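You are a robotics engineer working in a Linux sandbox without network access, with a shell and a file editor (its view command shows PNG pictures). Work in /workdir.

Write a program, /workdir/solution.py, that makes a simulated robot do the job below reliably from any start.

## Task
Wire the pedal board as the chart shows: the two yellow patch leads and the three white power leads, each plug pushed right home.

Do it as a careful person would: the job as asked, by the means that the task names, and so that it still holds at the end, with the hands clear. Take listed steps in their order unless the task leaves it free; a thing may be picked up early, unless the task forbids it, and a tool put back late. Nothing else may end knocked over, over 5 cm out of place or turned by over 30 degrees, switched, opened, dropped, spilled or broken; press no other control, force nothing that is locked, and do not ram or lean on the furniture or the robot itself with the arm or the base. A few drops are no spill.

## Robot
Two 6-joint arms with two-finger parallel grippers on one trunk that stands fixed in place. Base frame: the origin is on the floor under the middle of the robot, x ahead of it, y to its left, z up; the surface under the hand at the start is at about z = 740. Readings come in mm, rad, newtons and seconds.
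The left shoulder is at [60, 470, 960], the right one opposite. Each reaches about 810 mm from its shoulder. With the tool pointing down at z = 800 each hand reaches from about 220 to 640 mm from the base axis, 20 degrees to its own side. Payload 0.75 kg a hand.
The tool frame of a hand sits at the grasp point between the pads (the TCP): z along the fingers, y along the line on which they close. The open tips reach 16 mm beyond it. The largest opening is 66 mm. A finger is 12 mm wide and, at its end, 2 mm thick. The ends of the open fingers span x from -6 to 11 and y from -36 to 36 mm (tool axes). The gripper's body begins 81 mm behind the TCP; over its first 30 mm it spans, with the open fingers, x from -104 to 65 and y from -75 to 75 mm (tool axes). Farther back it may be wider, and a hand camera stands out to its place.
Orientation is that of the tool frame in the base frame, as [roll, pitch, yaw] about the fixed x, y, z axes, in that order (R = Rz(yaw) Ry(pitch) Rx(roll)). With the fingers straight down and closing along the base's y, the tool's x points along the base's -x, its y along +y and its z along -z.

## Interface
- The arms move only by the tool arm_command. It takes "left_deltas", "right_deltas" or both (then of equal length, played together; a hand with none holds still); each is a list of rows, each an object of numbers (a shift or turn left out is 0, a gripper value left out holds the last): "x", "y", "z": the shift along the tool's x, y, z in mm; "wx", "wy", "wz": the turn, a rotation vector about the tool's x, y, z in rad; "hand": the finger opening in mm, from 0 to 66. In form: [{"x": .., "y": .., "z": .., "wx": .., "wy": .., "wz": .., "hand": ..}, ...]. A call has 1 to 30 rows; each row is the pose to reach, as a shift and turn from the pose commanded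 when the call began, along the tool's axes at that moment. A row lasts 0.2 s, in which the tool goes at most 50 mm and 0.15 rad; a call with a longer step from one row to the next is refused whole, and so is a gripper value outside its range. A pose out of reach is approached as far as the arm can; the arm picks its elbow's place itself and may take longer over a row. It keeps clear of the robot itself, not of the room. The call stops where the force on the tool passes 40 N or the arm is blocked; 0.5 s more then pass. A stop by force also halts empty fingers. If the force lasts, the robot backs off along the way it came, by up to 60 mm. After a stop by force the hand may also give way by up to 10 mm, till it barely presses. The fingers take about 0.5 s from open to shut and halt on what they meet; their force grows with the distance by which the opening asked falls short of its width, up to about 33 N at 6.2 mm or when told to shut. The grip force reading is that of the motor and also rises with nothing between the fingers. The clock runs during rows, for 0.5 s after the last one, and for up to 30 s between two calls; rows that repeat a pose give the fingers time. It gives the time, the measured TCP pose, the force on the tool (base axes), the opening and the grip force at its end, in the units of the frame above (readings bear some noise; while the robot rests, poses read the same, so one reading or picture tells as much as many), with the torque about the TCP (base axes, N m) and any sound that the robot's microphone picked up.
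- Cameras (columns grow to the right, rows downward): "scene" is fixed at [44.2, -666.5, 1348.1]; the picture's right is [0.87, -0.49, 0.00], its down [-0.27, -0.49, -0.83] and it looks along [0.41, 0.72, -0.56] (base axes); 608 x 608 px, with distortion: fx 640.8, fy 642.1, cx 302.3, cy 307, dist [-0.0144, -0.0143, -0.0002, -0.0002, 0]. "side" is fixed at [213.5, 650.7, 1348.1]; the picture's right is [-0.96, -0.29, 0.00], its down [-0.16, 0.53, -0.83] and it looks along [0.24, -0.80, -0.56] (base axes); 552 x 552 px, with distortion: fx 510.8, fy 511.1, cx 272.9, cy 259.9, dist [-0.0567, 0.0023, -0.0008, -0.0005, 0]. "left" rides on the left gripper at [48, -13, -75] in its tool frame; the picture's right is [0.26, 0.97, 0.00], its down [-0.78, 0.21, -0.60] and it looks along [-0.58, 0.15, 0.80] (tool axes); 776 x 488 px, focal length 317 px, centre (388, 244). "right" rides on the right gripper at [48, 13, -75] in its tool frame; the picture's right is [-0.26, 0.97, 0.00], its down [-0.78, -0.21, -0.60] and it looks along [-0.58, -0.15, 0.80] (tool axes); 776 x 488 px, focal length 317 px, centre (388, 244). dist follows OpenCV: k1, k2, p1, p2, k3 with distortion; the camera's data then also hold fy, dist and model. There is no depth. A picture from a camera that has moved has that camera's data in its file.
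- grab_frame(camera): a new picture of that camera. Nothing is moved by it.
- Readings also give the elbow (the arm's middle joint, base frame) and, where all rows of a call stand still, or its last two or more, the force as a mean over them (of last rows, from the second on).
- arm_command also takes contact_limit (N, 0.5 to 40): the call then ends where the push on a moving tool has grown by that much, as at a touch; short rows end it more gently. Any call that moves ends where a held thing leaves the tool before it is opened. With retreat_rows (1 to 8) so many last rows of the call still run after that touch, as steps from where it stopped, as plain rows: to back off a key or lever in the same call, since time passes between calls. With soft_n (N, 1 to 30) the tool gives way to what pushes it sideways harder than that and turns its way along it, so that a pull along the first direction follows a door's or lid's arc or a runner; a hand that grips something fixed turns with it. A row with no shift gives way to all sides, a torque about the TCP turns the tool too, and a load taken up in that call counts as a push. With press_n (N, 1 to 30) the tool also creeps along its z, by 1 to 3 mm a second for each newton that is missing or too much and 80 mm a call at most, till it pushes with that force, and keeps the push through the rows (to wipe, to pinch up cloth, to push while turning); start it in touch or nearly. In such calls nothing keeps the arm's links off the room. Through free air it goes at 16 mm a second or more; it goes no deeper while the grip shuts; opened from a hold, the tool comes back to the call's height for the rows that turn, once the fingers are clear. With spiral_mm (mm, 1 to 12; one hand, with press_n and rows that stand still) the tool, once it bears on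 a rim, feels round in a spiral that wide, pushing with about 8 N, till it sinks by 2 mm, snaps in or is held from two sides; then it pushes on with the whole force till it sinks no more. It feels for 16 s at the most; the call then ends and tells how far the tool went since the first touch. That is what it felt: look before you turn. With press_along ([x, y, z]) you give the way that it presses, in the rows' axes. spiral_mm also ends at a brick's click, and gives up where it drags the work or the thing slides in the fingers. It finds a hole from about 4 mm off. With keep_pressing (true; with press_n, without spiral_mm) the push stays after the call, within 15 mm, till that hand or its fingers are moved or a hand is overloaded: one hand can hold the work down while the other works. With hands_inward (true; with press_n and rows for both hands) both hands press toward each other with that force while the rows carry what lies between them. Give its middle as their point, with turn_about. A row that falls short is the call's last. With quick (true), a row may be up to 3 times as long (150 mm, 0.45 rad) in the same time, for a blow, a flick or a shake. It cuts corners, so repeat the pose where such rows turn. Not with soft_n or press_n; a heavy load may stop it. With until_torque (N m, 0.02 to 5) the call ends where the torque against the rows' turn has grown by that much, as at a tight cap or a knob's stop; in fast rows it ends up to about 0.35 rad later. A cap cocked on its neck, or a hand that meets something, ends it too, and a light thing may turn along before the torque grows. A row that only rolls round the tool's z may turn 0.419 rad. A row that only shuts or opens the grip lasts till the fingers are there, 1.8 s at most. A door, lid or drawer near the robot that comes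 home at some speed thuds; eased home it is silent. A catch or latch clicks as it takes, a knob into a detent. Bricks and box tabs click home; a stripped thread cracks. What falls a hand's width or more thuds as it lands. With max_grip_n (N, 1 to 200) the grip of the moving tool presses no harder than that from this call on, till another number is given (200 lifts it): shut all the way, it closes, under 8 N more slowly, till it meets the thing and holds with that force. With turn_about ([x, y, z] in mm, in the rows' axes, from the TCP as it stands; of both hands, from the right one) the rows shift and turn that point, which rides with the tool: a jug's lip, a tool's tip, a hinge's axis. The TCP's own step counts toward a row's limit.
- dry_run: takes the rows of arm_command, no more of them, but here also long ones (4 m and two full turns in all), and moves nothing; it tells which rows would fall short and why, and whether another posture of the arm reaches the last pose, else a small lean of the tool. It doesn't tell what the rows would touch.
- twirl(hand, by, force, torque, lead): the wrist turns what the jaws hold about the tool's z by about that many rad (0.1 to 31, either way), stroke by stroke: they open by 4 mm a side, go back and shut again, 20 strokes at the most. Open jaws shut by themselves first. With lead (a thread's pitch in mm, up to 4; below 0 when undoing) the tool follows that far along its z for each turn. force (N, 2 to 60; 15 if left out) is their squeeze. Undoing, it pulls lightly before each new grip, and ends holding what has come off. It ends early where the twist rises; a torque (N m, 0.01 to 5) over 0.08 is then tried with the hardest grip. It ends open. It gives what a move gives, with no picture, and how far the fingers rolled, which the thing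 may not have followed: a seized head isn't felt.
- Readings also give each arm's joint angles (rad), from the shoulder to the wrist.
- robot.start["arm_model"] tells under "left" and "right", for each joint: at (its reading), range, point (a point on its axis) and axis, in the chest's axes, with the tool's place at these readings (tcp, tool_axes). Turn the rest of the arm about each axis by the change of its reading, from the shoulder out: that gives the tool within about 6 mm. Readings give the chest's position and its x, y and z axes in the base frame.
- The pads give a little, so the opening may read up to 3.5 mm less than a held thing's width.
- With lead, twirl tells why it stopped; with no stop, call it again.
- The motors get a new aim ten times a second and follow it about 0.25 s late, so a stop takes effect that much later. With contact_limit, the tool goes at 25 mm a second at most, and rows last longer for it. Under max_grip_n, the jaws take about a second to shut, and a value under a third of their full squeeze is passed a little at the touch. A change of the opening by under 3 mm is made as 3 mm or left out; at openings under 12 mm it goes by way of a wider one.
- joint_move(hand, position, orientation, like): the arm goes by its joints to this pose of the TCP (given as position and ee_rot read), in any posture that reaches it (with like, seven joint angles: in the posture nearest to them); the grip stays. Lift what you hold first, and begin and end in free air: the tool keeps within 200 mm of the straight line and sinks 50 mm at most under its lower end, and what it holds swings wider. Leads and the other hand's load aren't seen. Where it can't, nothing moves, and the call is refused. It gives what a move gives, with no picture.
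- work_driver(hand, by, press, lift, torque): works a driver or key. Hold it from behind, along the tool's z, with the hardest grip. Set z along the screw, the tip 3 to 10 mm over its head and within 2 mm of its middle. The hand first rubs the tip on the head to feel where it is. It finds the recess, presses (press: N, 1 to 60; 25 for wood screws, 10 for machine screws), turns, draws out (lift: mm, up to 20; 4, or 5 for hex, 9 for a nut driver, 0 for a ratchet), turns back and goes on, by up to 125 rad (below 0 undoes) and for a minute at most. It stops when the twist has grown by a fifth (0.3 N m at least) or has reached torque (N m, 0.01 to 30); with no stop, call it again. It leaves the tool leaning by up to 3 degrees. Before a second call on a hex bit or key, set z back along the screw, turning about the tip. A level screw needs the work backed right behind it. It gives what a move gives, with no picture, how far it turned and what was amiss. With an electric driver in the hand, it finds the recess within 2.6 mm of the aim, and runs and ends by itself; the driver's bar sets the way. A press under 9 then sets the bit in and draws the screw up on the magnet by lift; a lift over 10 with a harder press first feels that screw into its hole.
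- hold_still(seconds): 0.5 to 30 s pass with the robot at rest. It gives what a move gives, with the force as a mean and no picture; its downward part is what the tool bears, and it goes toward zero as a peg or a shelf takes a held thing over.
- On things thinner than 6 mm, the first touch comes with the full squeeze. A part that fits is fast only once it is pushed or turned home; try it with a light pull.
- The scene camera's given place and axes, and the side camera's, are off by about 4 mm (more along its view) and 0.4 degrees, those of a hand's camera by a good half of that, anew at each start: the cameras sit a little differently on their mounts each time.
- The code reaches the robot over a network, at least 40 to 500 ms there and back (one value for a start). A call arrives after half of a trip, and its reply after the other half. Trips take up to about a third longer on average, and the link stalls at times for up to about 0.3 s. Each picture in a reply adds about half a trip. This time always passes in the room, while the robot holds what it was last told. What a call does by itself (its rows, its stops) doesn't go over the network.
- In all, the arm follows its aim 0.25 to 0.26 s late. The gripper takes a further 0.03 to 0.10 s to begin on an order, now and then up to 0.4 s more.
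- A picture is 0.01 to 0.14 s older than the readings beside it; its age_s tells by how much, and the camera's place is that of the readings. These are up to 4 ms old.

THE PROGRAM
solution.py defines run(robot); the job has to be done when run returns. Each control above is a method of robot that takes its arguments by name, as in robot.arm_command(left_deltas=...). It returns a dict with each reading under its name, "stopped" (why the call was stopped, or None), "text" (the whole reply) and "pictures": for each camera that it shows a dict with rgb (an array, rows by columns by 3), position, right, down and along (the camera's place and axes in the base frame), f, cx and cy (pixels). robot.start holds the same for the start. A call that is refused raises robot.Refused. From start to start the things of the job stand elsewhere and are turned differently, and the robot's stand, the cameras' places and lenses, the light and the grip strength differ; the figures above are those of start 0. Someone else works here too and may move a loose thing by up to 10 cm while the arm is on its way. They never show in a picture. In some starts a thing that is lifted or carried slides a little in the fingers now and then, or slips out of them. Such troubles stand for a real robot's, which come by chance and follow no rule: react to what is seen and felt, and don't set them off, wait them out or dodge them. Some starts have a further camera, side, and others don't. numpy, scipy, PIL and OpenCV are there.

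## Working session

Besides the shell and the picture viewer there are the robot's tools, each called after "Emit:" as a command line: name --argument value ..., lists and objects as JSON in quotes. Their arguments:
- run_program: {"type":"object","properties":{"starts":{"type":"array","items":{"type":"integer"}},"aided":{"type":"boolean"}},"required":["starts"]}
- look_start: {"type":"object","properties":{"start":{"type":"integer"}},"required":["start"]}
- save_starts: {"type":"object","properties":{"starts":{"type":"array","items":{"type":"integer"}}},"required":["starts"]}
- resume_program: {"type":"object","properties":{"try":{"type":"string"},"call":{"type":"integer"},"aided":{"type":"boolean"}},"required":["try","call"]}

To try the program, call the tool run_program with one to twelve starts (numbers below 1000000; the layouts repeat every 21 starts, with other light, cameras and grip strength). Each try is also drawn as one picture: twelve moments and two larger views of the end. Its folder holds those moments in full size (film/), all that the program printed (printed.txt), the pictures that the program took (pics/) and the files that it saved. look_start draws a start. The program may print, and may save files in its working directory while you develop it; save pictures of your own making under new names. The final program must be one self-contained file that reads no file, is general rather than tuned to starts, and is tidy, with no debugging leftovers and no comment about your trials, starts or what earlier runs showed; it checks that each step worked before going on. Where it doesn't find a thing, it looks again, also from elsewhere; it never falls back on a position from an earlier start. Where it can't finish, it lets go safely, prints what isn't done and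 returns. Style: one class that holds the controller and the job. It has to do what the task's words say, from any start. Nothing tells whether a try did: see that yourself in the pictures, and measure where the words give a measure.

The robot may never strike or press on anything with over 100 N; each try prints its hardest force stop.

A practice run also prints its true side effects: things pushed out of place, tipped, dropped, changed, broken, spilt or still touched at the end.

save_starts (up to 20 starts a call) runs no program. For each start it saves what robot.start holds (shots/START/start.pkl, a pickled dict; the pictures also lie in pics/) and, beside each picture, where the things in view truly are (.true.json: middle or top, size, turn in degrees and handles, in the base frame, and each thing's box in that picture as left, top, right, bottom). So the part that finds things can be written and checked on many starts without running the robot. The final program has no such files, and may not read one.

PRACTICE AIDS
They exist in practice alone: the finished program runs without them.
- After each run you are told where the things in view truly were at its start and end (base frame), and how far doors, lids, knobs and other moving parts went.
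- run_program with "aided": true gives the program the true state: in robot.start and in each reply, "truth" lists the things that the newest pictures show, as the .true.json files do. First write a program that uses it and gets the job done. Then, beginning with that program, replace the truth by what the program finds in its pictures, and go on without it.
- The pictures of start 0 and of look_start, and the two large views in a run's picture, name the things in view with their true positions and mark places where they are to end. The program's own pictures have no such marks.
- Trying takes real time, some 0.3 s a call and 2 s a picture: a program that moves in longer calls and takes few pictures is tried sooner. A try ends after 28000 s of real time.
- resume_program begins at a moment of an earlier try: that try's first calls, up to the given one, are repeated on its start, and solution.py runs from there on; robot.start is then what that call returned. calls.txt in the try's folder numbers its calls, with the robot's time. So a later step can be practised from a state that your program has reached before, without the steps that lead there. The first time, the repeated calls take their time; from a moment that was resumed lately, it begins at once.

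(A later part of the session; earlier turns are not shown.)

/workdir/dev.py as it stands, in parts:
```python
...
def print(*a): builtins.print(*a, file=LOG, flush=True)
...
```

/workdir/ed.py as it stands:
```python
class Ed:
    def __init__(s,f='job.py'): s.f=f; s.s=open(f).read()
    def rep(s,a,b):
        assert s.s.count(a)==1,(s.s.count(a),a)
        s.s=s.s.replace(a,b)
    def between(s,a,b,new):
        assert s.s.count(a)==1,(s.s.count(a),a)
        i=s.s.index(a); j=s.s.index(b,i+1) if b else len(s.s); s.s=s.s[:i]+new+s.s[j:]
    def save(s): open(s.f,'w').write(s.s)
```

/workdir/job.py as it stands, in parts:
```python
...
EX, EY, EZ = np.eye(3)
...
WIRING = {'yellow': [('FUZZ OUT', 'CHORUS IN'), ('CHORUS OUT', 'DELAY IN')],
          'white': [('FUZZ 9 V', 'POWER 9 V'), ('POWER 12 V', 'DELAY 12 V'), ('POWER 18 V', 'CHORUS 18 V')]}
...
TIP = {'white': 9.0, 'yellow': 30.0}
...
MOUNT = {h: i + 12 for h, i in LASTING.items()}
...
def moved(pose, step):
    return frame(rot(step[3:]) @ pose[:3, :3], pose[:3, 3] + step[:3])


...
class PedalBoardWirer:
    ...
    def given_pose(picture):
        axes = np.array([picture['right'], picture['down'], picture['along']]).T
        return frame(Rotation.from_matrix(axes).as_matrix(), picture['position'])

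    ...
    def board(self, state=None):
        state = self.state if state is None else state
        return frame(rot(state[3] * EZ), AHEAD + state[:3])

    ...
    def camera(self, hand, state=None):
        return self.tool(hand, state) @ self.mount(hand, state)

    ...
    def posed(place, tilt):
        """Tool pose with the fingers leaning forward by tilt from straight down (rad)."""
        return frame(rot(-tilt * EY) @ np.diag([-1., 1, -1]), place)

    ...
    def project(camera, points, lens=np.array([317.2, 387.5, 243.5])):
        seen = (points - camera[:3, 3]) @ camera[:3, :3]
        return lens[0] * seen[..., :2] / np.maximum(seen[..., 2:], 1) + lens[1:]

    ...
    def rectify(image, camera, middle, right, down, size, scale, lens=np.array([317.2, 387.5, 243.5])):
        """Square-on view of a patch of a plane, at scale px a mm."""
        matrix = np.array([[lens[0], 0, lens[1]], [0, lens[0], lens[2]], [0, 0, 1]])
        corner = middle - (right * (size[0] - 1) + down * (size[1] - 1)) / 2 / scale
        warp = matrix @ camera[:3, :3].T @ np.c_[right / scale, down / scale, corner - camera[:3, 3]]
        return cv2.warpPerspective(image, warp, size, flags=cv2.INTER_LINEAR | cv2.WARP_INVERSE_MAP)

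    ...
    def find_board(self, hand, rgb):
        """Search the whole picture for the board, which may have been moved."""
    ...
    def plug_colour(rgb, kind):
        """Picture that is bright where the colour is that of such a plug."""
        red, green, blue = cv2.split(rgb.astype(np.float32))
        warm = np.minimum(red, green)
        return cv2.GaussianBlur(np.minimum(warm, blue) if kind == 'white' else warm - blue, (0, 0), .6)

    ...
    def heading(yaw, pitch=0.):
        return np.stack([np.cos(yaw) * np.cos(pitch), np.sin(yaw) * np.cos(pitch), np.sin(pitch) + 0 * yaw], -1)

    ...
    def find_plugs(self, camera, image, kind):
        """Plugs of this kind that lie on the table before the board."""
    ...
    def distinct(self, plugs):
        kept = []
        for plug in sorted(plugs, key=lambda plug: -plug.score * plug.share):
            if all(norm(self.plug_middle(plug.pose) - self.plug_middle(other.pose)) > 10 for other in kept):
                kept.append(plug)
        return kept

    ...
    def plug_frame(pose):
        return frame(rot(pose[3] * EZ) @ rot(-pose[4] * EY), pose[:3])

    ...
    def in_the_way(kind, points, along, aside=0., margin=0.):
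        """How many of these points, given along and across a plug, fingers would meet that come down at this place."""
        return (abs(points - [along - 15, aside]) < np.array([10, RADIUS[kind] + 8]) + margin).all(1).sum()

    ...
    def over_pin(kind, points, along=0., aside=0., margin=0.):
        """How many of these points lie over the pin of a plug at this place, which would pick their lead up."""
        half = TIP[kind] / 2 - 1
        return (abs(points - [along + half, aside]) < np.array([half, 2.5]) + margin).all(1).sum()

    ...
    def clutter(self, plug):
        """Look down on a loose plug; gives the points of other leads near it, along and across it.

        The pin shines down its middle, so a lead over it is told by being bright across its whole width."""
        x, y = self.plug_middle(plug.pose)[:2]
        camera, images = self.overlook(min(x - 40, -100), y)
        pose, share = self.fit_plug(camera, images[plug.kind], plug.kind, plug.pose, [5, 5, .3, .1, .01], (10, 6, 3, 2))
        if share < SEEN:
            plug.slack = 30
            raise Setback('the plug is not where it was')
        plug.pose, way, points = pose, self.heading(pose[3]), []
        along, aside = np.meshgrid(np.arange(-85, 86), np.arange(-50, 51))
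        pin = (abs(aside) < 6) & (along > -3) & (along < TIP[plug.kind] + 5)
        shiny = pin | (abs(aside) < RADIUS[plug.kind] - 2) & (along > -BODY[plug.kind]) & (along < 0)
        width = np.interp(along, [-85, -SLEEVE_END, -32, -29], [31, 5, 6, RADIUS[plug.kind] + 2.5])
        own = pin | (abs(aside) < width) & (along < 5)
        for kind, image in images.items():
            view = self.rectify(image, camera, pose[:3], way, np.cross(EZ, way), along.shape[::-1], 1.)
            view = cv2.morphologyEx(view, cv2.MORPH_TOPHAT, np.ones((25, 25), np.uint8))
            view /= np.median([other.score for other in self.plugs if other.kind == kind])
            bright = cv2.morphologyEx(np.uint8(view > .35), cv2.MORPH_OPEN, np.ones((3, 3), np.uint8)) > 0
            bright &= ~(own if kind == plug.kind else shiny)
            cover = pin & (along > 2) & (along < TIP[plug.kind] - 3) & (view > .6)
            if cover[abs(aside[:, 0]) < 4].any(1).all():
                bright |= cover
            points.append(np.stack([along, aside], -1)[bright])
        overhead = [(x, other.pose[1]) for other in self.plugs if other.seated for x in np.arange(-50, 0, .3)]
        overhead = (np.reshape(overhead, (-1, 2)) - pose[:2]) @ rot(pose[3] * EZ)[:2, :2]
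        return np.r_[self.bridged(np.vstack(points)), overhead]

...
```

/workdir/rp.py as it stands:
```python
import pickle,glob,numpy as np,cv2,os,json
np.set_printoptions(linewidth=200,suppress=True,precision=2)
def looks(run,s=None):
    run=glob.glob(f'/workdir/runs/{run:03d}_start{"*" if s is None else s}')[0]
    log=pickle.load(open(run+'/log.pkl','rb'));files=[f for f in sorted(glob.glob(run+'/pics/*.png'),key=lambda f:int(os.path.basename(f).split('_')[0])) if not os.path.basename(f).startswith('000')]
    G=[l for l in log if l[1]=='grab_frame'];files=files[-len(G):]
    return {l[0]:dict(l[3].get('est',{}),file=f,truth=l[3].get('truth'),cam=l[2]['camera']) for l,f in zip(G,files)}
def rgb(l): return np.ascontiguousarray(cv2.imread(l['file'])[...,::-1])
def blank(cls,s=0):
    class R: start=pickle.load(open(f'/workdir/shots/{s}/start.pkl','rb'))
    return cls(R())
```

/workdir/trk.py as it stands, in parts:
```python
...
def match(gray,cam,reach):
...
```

View /workdir/tmp/m1.png

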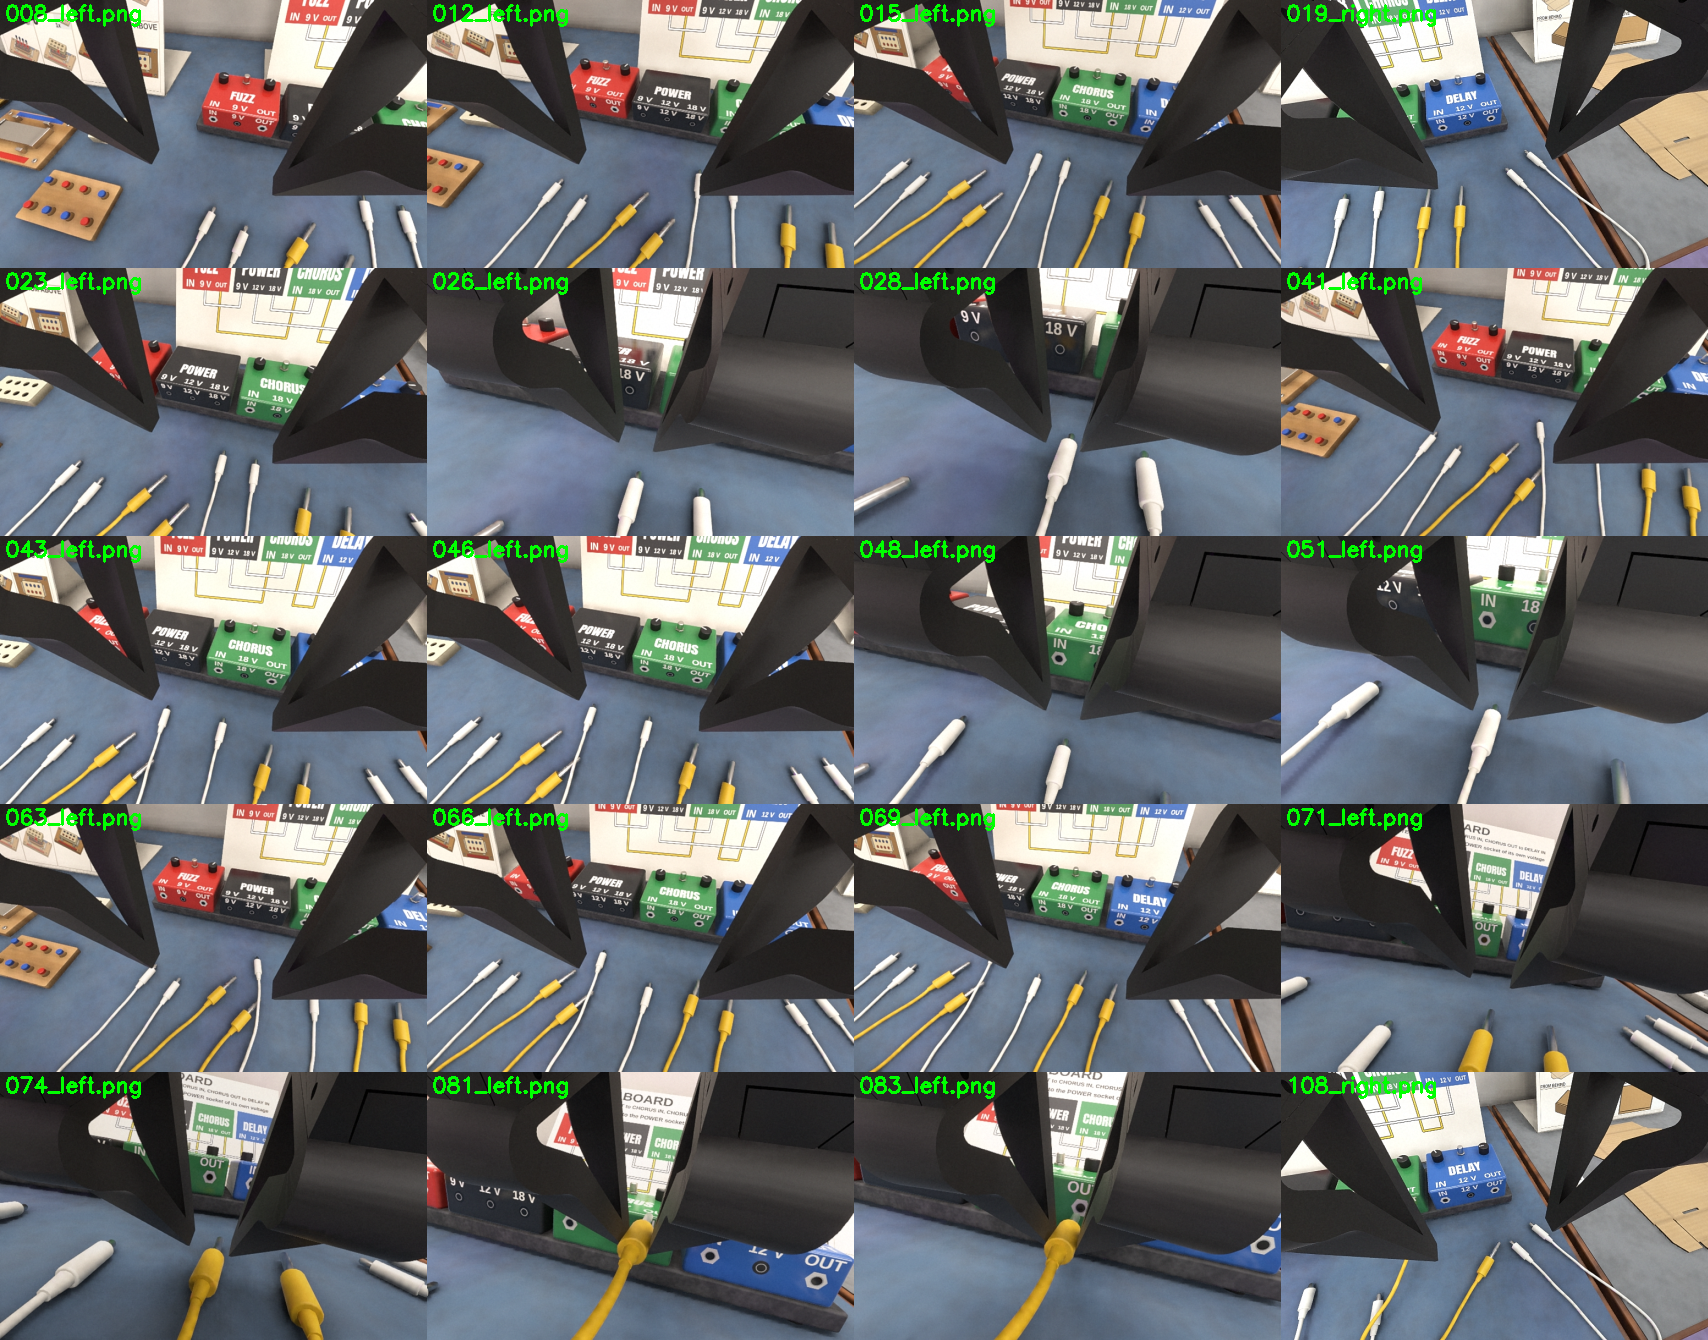

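View /workdir/tmp/m.png

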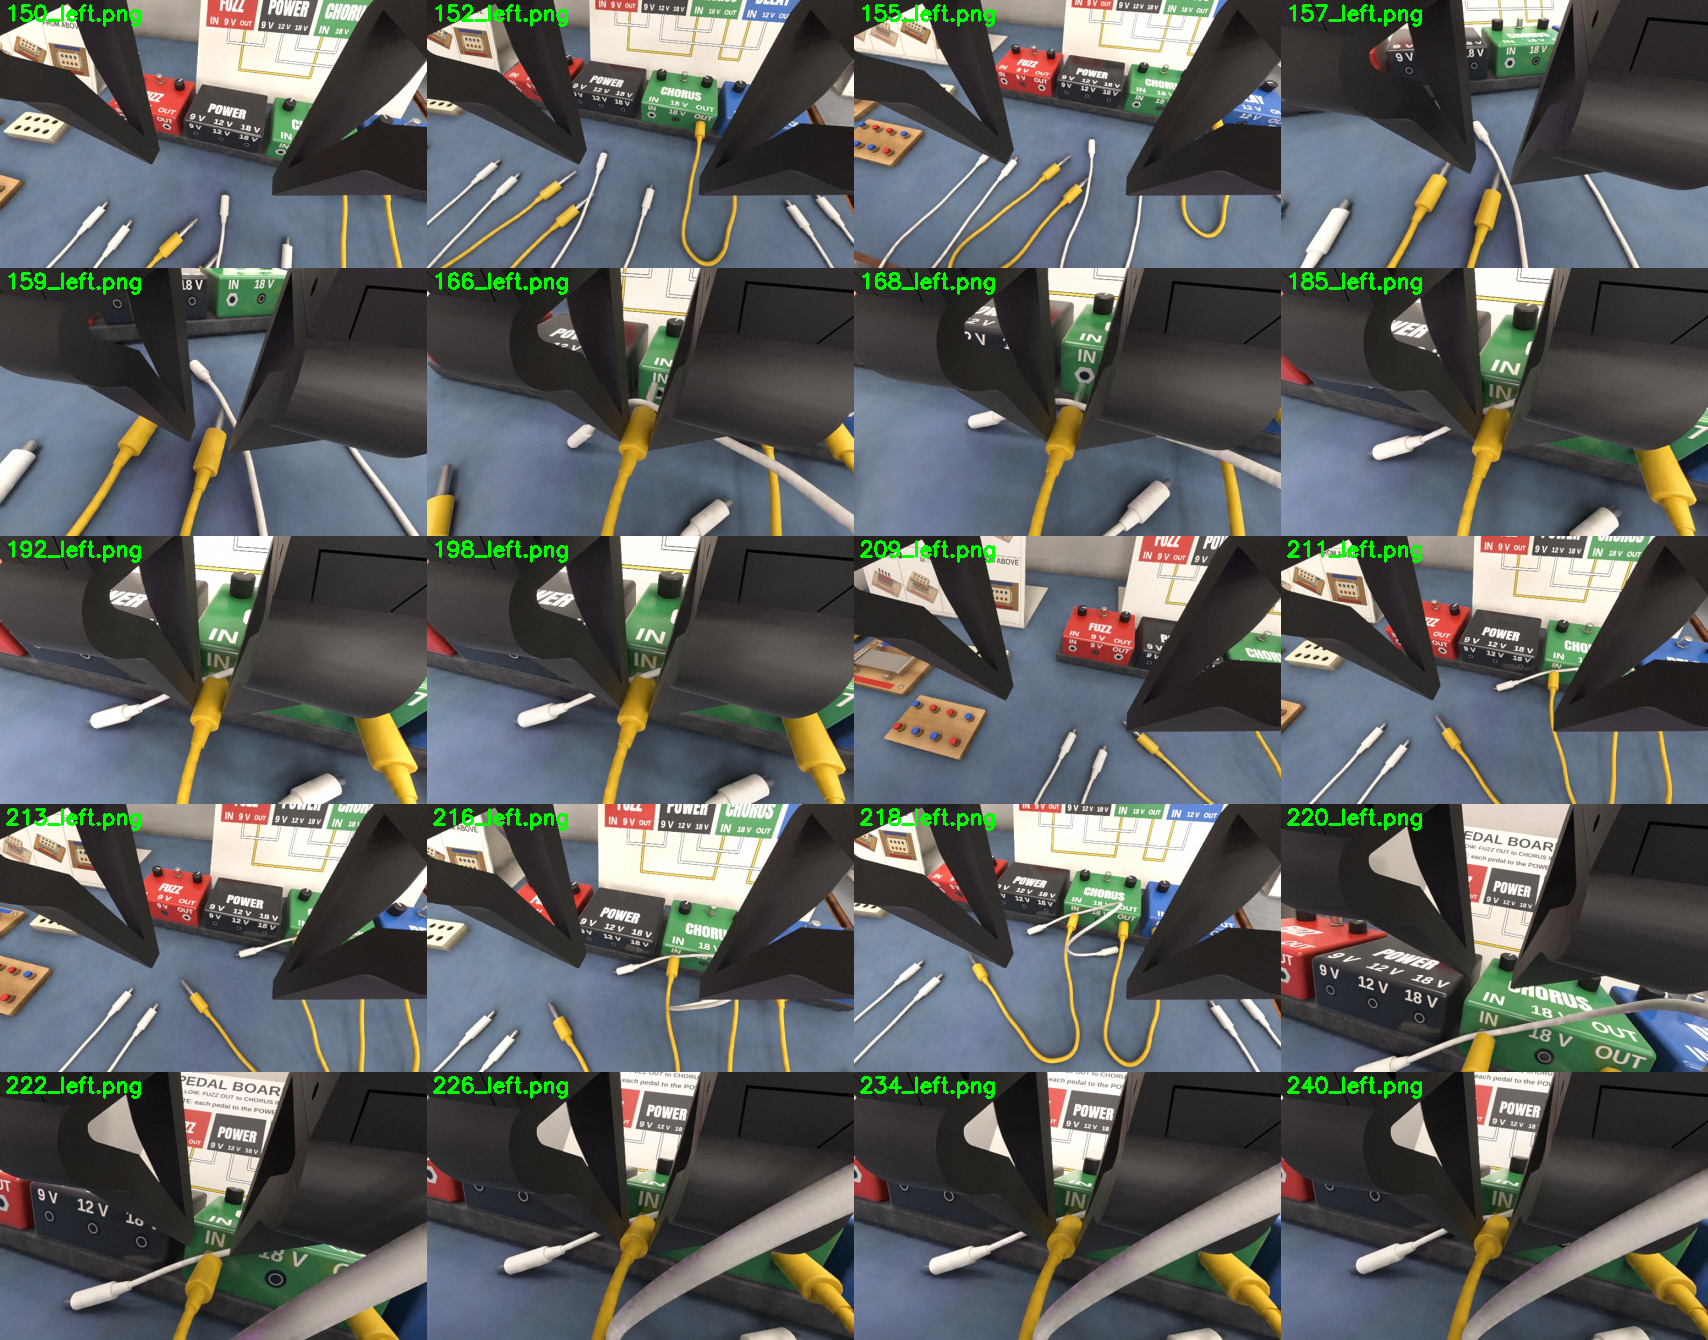

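```bash
cd /workdir; ls pin*.py; cat pin6.py | head -40; ls runs/035_start413 runs/035_start413/pics | head -20; cat runs/035_start413/pics/155_left.json | cut -c1-600; grep -l "FUZZ OUT\|CHORUS IN" runs/*/log.txt | while read f; do s=${f#*start}; s=${s%/*}; if [ $((s % 21)) = 14 ]; then echo $f; fi; done
```

```text
pin.py
pin2.py
pin3.py
pin4.py
pin5.py
pin6.py
from rp import *
from job import *
import re,time
j=blank(PedalBoardWirer); T=[]; tt=0
for d in sorted(glob.glob('runs/029_start*')+glob.glob('runs/03[02]_start*')):
    run,s=int(d[5:8]),int(d.split('start')[1]); L=looks(run,s)
    lines=open(d+'/log.txt').read().split('\n'); cks=sorted(int(f.split('ck_')[1][:-4]) for f in glob.glob(d+'/ck_*.pkl'))
    for i,l in enumerate(lines):
        if not l.startswith('  clutter'): continue
        n,old=map(int,l.split()[1:3]); m=re.match(r'\s+fit (\w+) \[(.*?)\] \[(.*?)\]',lines[i-1])
        if not m or n not in L or n>780: continue
        pose=np.r_[[float(v) for v in m[2].split()],np.radians([float(v) for v in m[3].split()])]; k=m[1]
        ck=pickle.load(open(f'{d}/ck_{max(c for c in cks if c<=n)}.pkl','rb')); j.plugs=ck['plugs']; j.state=ck['state']
        I=rgb(L[n]); cam=L[n]['camera']
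        j.overlook=lambda *a:(cam,{k:j.plug_colour(I,k) for k in WIRING}); j.fit_plug=lambda *a:(pose,1)
        plug=SimpleNamespace(kind=k,pose=pose,seated=False); p=j.clutter(plug)
        a,b=j.in_the_way(k,p,0),j.over_pin(k,p); inf=np.isinf(j.grasp_costs(k,pose).min())
        if old<=7 and a+b<=7 and not inf: continue
        way=j.heading(pose[3]); ex=np.cross(way,EZ)
        V=j.rectify(I,cam,pose[:3]-10*way,ex,-way,(170,230),1.4)[...,::-1].copy()
        t=time.time(); ahead,to,st=j.way_out(plug,p); tt=max(tt,time.time()-t); v=(to-pose)[:3]; q=np.array([85,115-1.4*(ahead-5)])
        if a+b>7 or inf: cv2.arrowedLine(V,np.int32(q),np.int32(q+1.4*np.array([v@ex,-v@way])),(0,0,255),2)
        cv2.putText(V,f"{run} {s} {n}"+' U'*int(j.overhung(plug))+' INF'*int(inf),(2,12),0,.45,(0,255,0),1); cv2.putText(V,f"{old}>{a}+{b} st{st.min():.1f}",(2,224),0,.45,(0,255,0),1)
        T.append(V)
print(len(T),tt)
while len(T)%10: T.append(0*T[0])
cv2.imwrite('tmp/m.png',np.vstack([np.hstack(T[i:i+10]) for i in range(0,len(T),10)]))
runs/035_start413:
calls.txt
film
film.png
pics
printed.txt
solution.py

runs/035_start413/pics:
000_left.json
000_left.png
000_right.json
000_right.png
000_scene.json
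000_scene.png
000_side.json
000_side.png
003_left.json
003_left.png
004_right.json
{"position": [296.1, 189.2, 1010.1], "right": [-0.2724, 0.9601, -0.0638], "down": [0.7836, 0.26, 0.5643], "along": [0.5584, 0.1037, -0.8231], "f": 317.2, "cx": 388.0, "cy": 244.0, "age_s": 0.125}
runs/021_start14/log.txt
runs/022_start14/log.txt
runs/029_start119/log.txt
runs/030_start140/log.txt
runs/032_start203/log.txt
runs/032_start224/log.txt
runs/032_start245/log.txt
runs/032_start266/log.txt
runs/033_start224/log.txt
```

```bash
cd /workdir; cat > off.py <<'E'
from rp import *
from job import *
class Off(PedalBoardWirer):
    def tool(self,hand,state=None): return inv(self.board(state))@self.given
    def mount(self,hand,state=None): return moved(np.eye(4),(self.state if state is None else state)[MOUNT[hand]])
def load(run,name):
    j=blank(Off); hand=name.split('_')[1]
    j.given=j.given_pose(json.load(open(f'runs/{run}/pics/{name}.json'))); I=np.ascontiguousarray(cv2.imread(f'runs/{run}/pics/{name}.png')[...,::-1])
    j.cov[MOUNT[hand],MOUNT[hand]]=np.array([15,15,15,.06,.06,.06])**2
    ok=j.find_board(hand,I); return j,j.camera(hand),I,ok
E
cat > t413.py <<'E'
from off import *
j,cam,I,ok=load('035_start413','155_left'); print(ok,cam[:3,3])
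ims={k:j.plug_colour(I,k) for k in WIRING}
P=j.distinct([p for k in WIRING for p in j.find_plugs(cam,ims[k],k)])
for p in P: p.seated=False; print(p.kind,p.pose[:2],np.degrees(p.pose[3]),p.share,p.score)
j.plugs=P; plug=min([p for p in P if p.kind=='yellow'],key=lambda p:p.pose[1])
j.overlook=lambda *a:(cam,ims); pts=j.clutter(plug); print(j.in_the_way('yellow',pts,0),j.over_pin('yellow',pts))
way=j.heading(plug.pose[3]); V=j.rectify(I,cam,plug.pose[:3],way,np.cross(EZ,way),(171*6,101*6),6.)[...,::-1].copy(); W=V.copy()
for a,b in np.int32(pts): cv2.circle(W,(6*(a+85)+3,6*(b+50)+3),1,(0,0,255),-1)
cv2.rectangle(W,(6*85,6*50-12),(6*(85+28),6*50+18),(0,255,0),1)
cv2.imwrite('tmp/m.png',np.vstack([V,W])[:,200:])
view=j.rectify(ims['white'],cam,plug.pose[:3],way,np.cross(EZ,way),(171,101),1.); view=cv2.morphologyEx(view, cv2.MORPH_TOPHAT, np.ones((25, 25), np.uint8))/np.median([p.score for p in P if p.kind=='white'])
print(np.int32(view[42:59,85:125]*10))
E
python3 t413.py
```

```text
True [-258.83   37.89  213.24]
yellow [-160.32   42.84] 328.8142011304125 1.0 177.72139
white [-144.17  154.67] 346.18759480533805 1.0 174.18701
yellow [-135.46   83.39] 328.6412523006163 1.0 173.30302
white [-70.01  38.92] 8.682317013105958 0.9772727272727273 175.81604
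0 0
[[0 0 0 0 0 0 0 0 1 3 6 7 8 8 8 7 3 1 0 0 0 0 0 0 0 0 0 0 0 0 0 0 0 0 0 0 0 0 0 0]
 [0 0 0 0 0 0 0 0 0 0 2 5 6 8 8 8 8 5 3 1 0 0 0 0 0 0 0 0 0 0 0 0 0 0 0 0 0 0 0 0]
 [1 0 0 0 0 0 0 0 0 0 0 0 3 5 7 8 8 8 7 5 2 0 0 0 0 0 0 0 0 0 0 0 0 0 0 0 0 0 0 0]
 [1 0 0 0 0 0 0 0 0 0 0 0 0 2 4 6 8 8 8 8 6 3 1 0 0 0 0 0 0 0 0 0 0 0 0 0 0 0 0 0]
 [1 1 0 0 0 0 0 0 0 0 0 0 0 0 0 3 5 7 8 9 8 7 4 2 1 0 0 0 0 0 0 0 0 0 0 0 0 0 0 0]
 [1 1 0 1 1 2 2 2 1 1 1 1 0 0 0 0 1 4 6 8 8 9 8 6 4 1 0 0 0 0 0 0 0 0 0 0 0 0 0 0]
 [2 3 3 3 4 4 5 4 3 3 3 3 2 1 0 0 0 1 3 5 7 8 9 9 8 5 3 1 0 0 0 0 0 0 0 0 0 0 0 0]
 [2 4 6 7 8 8 7 7 6 6 6 5 4 3 3 2 2 2 2 3 5 6 7 8 9 8 7 5 3 1 0 0 0 0 0 0 0 0 0 0]
 [2 4 7 9 9 9 8 8 7 7 7 6 5 4 4 3 3 3 2 2 3 4 5 7 8 8 8 8 7 4 1 0 0 0 0 0 0 0 0 0]
 [2 3 5 5 6 6 6 5 5 5 5 4 4 3 2 2 2 2 2 2 1 1 2 3 5 7 8 8 8 7 4 2 0 0 0 0 0 0 0 0]
 [1 2 3 3 3 3 4 4 4 4 4 3 2 1 1 1 1 1 1 0 0 0 0 0 1 4 6 8 8 8 7 6 4 1 0 0 0 0 0 0]
 [0 1 1 1 1 1 2 2 2 2 2 1 0 0 0 1 1 1 1 0 0 0 0 0 0 0 3 5 6 7 8 8 7 5 2 0 0 0 0 0]
 [0 1 0 0 0 0 0 0 0 0 0 0 0 0 0 0 0 0 0 0 0 0 0 0 0 0 0 2 3 5 7 7 8 7 6 3 1 0 0 0]
 [0 0 0 0 0 0 0 0 0 0 0 0 0 0 0 0 0 0 0 0 0 0 0 0 0 0 0 0 0 2 4 6 7 8 8 7 4 2 0 0]
 [0 0 0 0 0 0 0 0 0 0 0 0 0 0 0 0 0 0 0 0 0 0 0 0 0 0 0 0 0 0 1 3 5 7 7 8 7 5 3 1]
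 [0 0 0 0 0 0 0 0 0 0 0 0 0 0 0 0 0 0 0 0 0 0 0 0 0 0 0 0 0 0 0 0 2 4 6 7 8 7 6 4]
 [0 0 0 0 0 0 0 0 0 0 0 0 0 0 0 0 0 0 0 0 0 0 0 0 0 0 0 0 0 0 0 0 0 1 3 5 7 8 8 7]]
```

View /workdir/tmp/m.png

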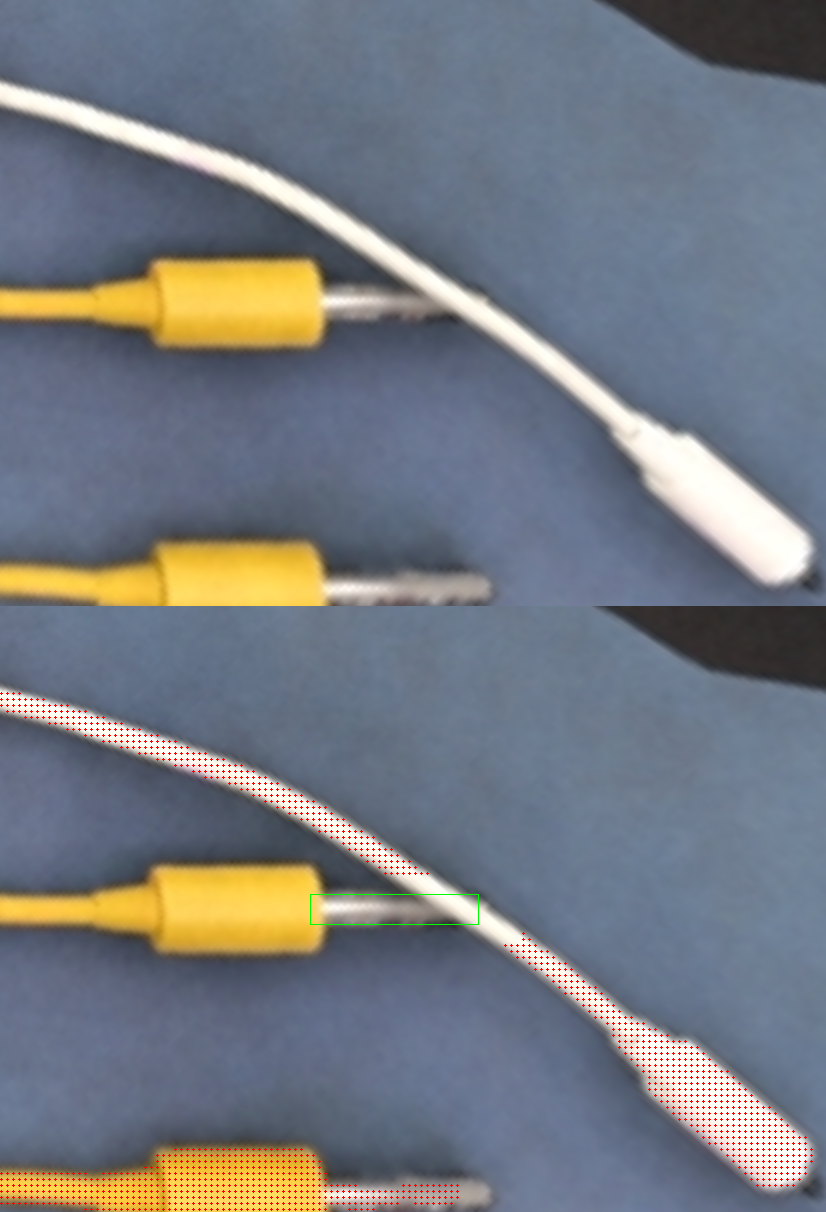

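```bash
cd /workdir; cat > pin7.py <<'E'
from rp import *
from job import *
import re,job
src=open('job.py').read().replace("(along < TIP[plug.kind] - 3) & (view > .6)","(view > .6)"); ns={}; exec(src,ns)
j=blank(PedalBoardWirer); k2=blank(ns['PedalBoardWirer']); T=[]; tot=0
for d in sorted(glob.glob('runs/02[89]_start*')+glob.glob('runs/03[023]_start*')):
    run,s=int(d[5:8]),int(d.split('start')[1]); L=looks(run,s)
    lines=open(d+'/log.txt').read().split('\n'); cks=sorted(int(f.split('ck_')[1][:-4]) for f in glob.glob(d+'/ck_*.pkl'))
    for i,l in enumerate(lines):
        if not l.startswith('  clutter'): continue
        n=int(l.split()[1]); m=re.match(r'\s+fit (\w+) \[(.*?)\] \[(.*?)\]',lines[i-1])
        if not m or n not in L or n>780: continue
        pose=np.r_[[float(v) for v in m[2].split()],np.radians([float(v) for v in m[3].split()])]; k=m[1]
        ck=pickle.load(open(f'{d}/ck_{max(c for c in cks if c<=n)}.pkl','rb'))
        I=rgb(L[n]); cam=L[n]['camera']; ims={k:j.plug_colour(I,k) for k in WIRING}; out=[]
        for o in (j,k2):
            o.plugs=ck['plugs']; o.state=ck['state']; o.overlook=lambda *a:(cam,ims); o.fit_plug=lambda *a:(pose,1)
            p=o.clutter(SimpleNamespace(kind=k,pose=pose,seated=False)); out.append((o.in_the_way(k,p,0),o.over_pin(k,p)))
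        tot+=1
        near=o.over_pin(k,p,0,0,7) if k=='yellow' else 0
        if out[0]==out[1] and (near<8 or sum(out[0])>7): continue
        way=j.heading(pose[3]); ex=np.cross(way,EZ)
        V=j.rectify(I,cam,pose[:3]+5*way,ex,-way,(170,230),2.4)[...,::-1].copy()
        cv2.putText(V,f"{run} {s} {n}",(2,12),0,.45,(0,255,0),1); cv2.putText(V,"%d+%d > %d+%d n%d"%(*out[0],*out[1],near),(2,224),0,.45,(0,255,0),1)
        T.append(V)
print(len(T),tot)
while len(T)%10: T.append(0*T[0])
cv2.imwrite('tmp/m.png',np.vstack([np.hstack(T[i:i+10]) for i in range(0,len(T),10)]))
E
time python3 pin7.py; grep -h -c "^RESEAT" runs/02[6-9]*/log.txt runs/03*/log.txt | awk '{s+=$1} END{print s, NR}'; grep "^RESEAT\| FAST" runs/02[89]*/log.txt runs/03*/log.txt | cut -c1-90 | head -40
```

```text
26 821
8 64
runs/028_start101/log.txt: FAST 410 True
runs/028_start101/log.txt:RESEAT 414 DELAY IN 2.8841427223806524
runs/028_start103/log.txt: FAST 363 True
runs/028_start103/log.txt:RESEAT 367 FUZZ OUT 3.5851363574538677
runs/028_start106/log.txt: FAST 39 True
runs/028_start106/log.txt:RESEAT 51 DELAY IN None
runs/029_start114/log.txt: FAST 175 True
runs/029_start114/log.txt:RESEAT 181 FUZZ OUT 11.32850349650309
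runs/032_start227/log.txt:RESEAT 570 POWER 18 V None
runs/032_start248/log.txt:RESEAT 508 FUZZ OUT 1.1265053598354469
runs/032_start248/log.txt: FAST 522 True
runs/032_start248/log.txt:RESEAT 535 POWER 18 V None
runs/033_start248/log.txt:RESEAT 288 FUZZ OUT 23.19558263589024
real	0m53.657s
user	0m48.264s
sys	0m3.417s
```

View /workdir/tmp/m.png

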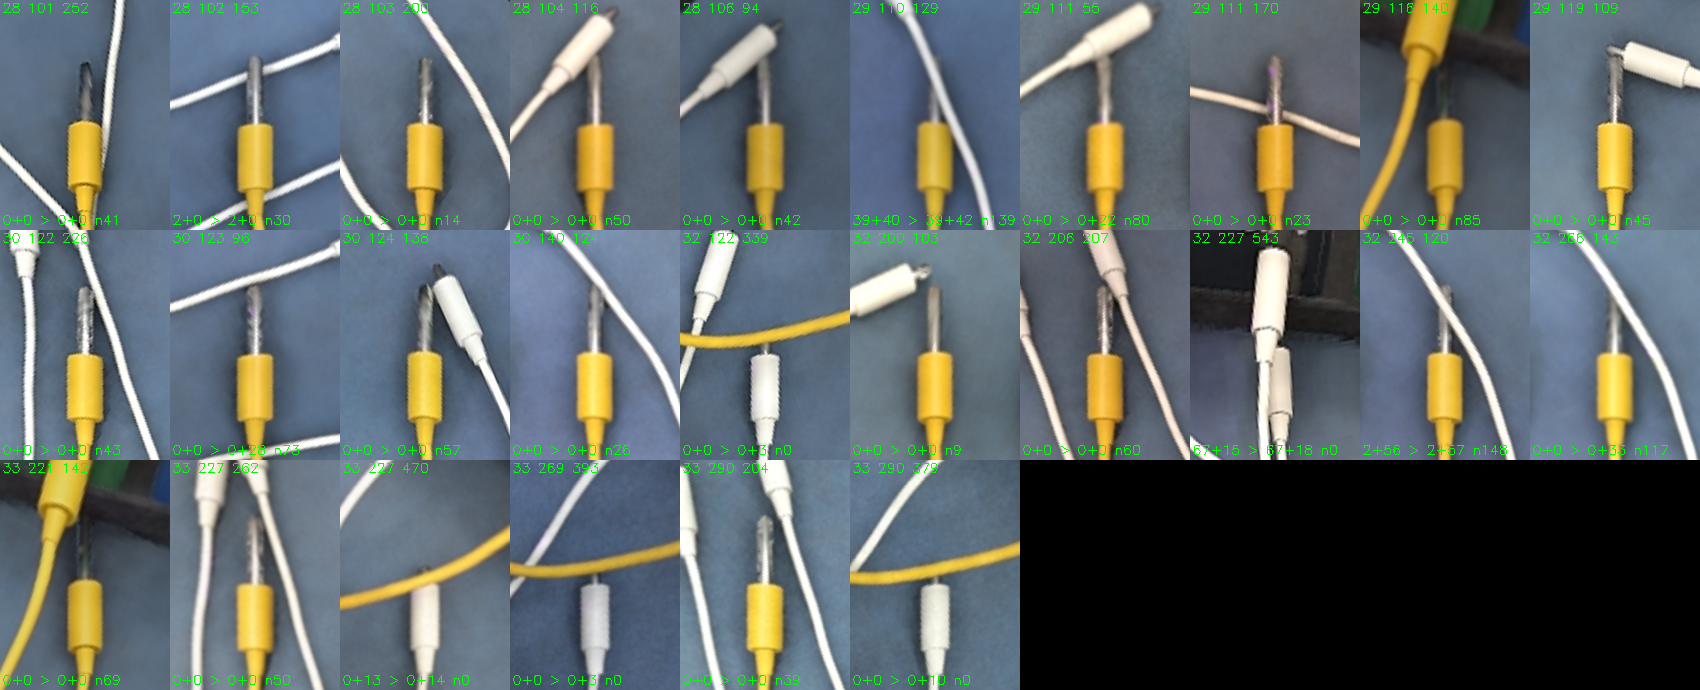

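```bash
cd /workdir; cat > e14.py <<'E'
from ed import Ed
e=Ed('job.py')
e.rep("cover = pin & (along > 2) & (along < TIP[plug.kind] - 3) & (view > .6)","cover = (abs(aside) < 6) & (along > 2) & (along < TIP[plug.kind] + 8) & (view > .6)")
e.save()
E
python3 e14.py; python3 t413.py | sed -n 6p; cat > hk.py <<'E'
from rp import *
from job import *
import re
j=blank(PedalBoardWirer); T=[]
def stat(I,cam,pose,tag):
    P=j.plug_frame(pose); mid=(P@[15,0,5,1])[:3]
    im=j.plug_colour(I,'white'); y=j.plug_colour(I,'yellow')
    V=j.rectify(I,cam,mid,-P[:3,1],-P[:3,0],(100,200),4.)[...,::-1].copy()
    uv=j.project(cam,mid); c=np.int32(uv); C=cv2.resize(I[c[1]-35:c[1]+35,c[0]-30:c[0]+30][::-1,::-1,::-1],(120,140),interpolation=cv2.INTER_CUBIC)
    C=np.ascontiguousarray(C); cv2.putText(C,tag,(1,10),0,.35,(0,255,0),1); return C
for d in sorted(glob.glob('runs/033_start*')):
    run,s=int(d[5:8]),int(d.split('start')[1]); L=looks(run,s)
    lines=open(d+'/log.txt').read().split('\n'); first=False
    for i,l in enumerate(lines):
        if 'picked' in l: first=True
        m=re.match(r'\s+fit yellow \[(.*?)\] \[(.*?)\]',l); k=re.match(r'\s+look (\d+)',lines[i-1])
        if first and m and k and abs(float(m[1].split()[1]))<2 and 10<float(m[1].split()[0])<26:
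            first=False; n=int(k[1]); pose=np.r_[[float(v) for v in m[1].split()],np.radians([float(v) for v in m[2].split()])]
            T.append(stat(rgb(L[n]),j.posed([0,0,0],L[n]['tilt'])@L[n]['mount'],pose,f"{s} {n} t{np.degrees(L[n]['tilt']):.0f}"))
for f in ('035_start413/pics/166_left','035_start413/pics/168_left'):
    I=np.ascontiguousarray(cv2.imread(f'runs/{f}.png')[...,::-1]); T.append(stat(I,j.posed([0,0,0],.35)@j.arms['left'].mount,np.array([14,0,-11,0,0]),'413'))
while len(T)%14: T.append(0*T[0])
cv2.imwrite('tmp/m.png',np.vstack([np.hstack(T[i:i+14]) for i in range(0,len(T),14)]))
E
python3 hk.py
```

```text
0 41
```

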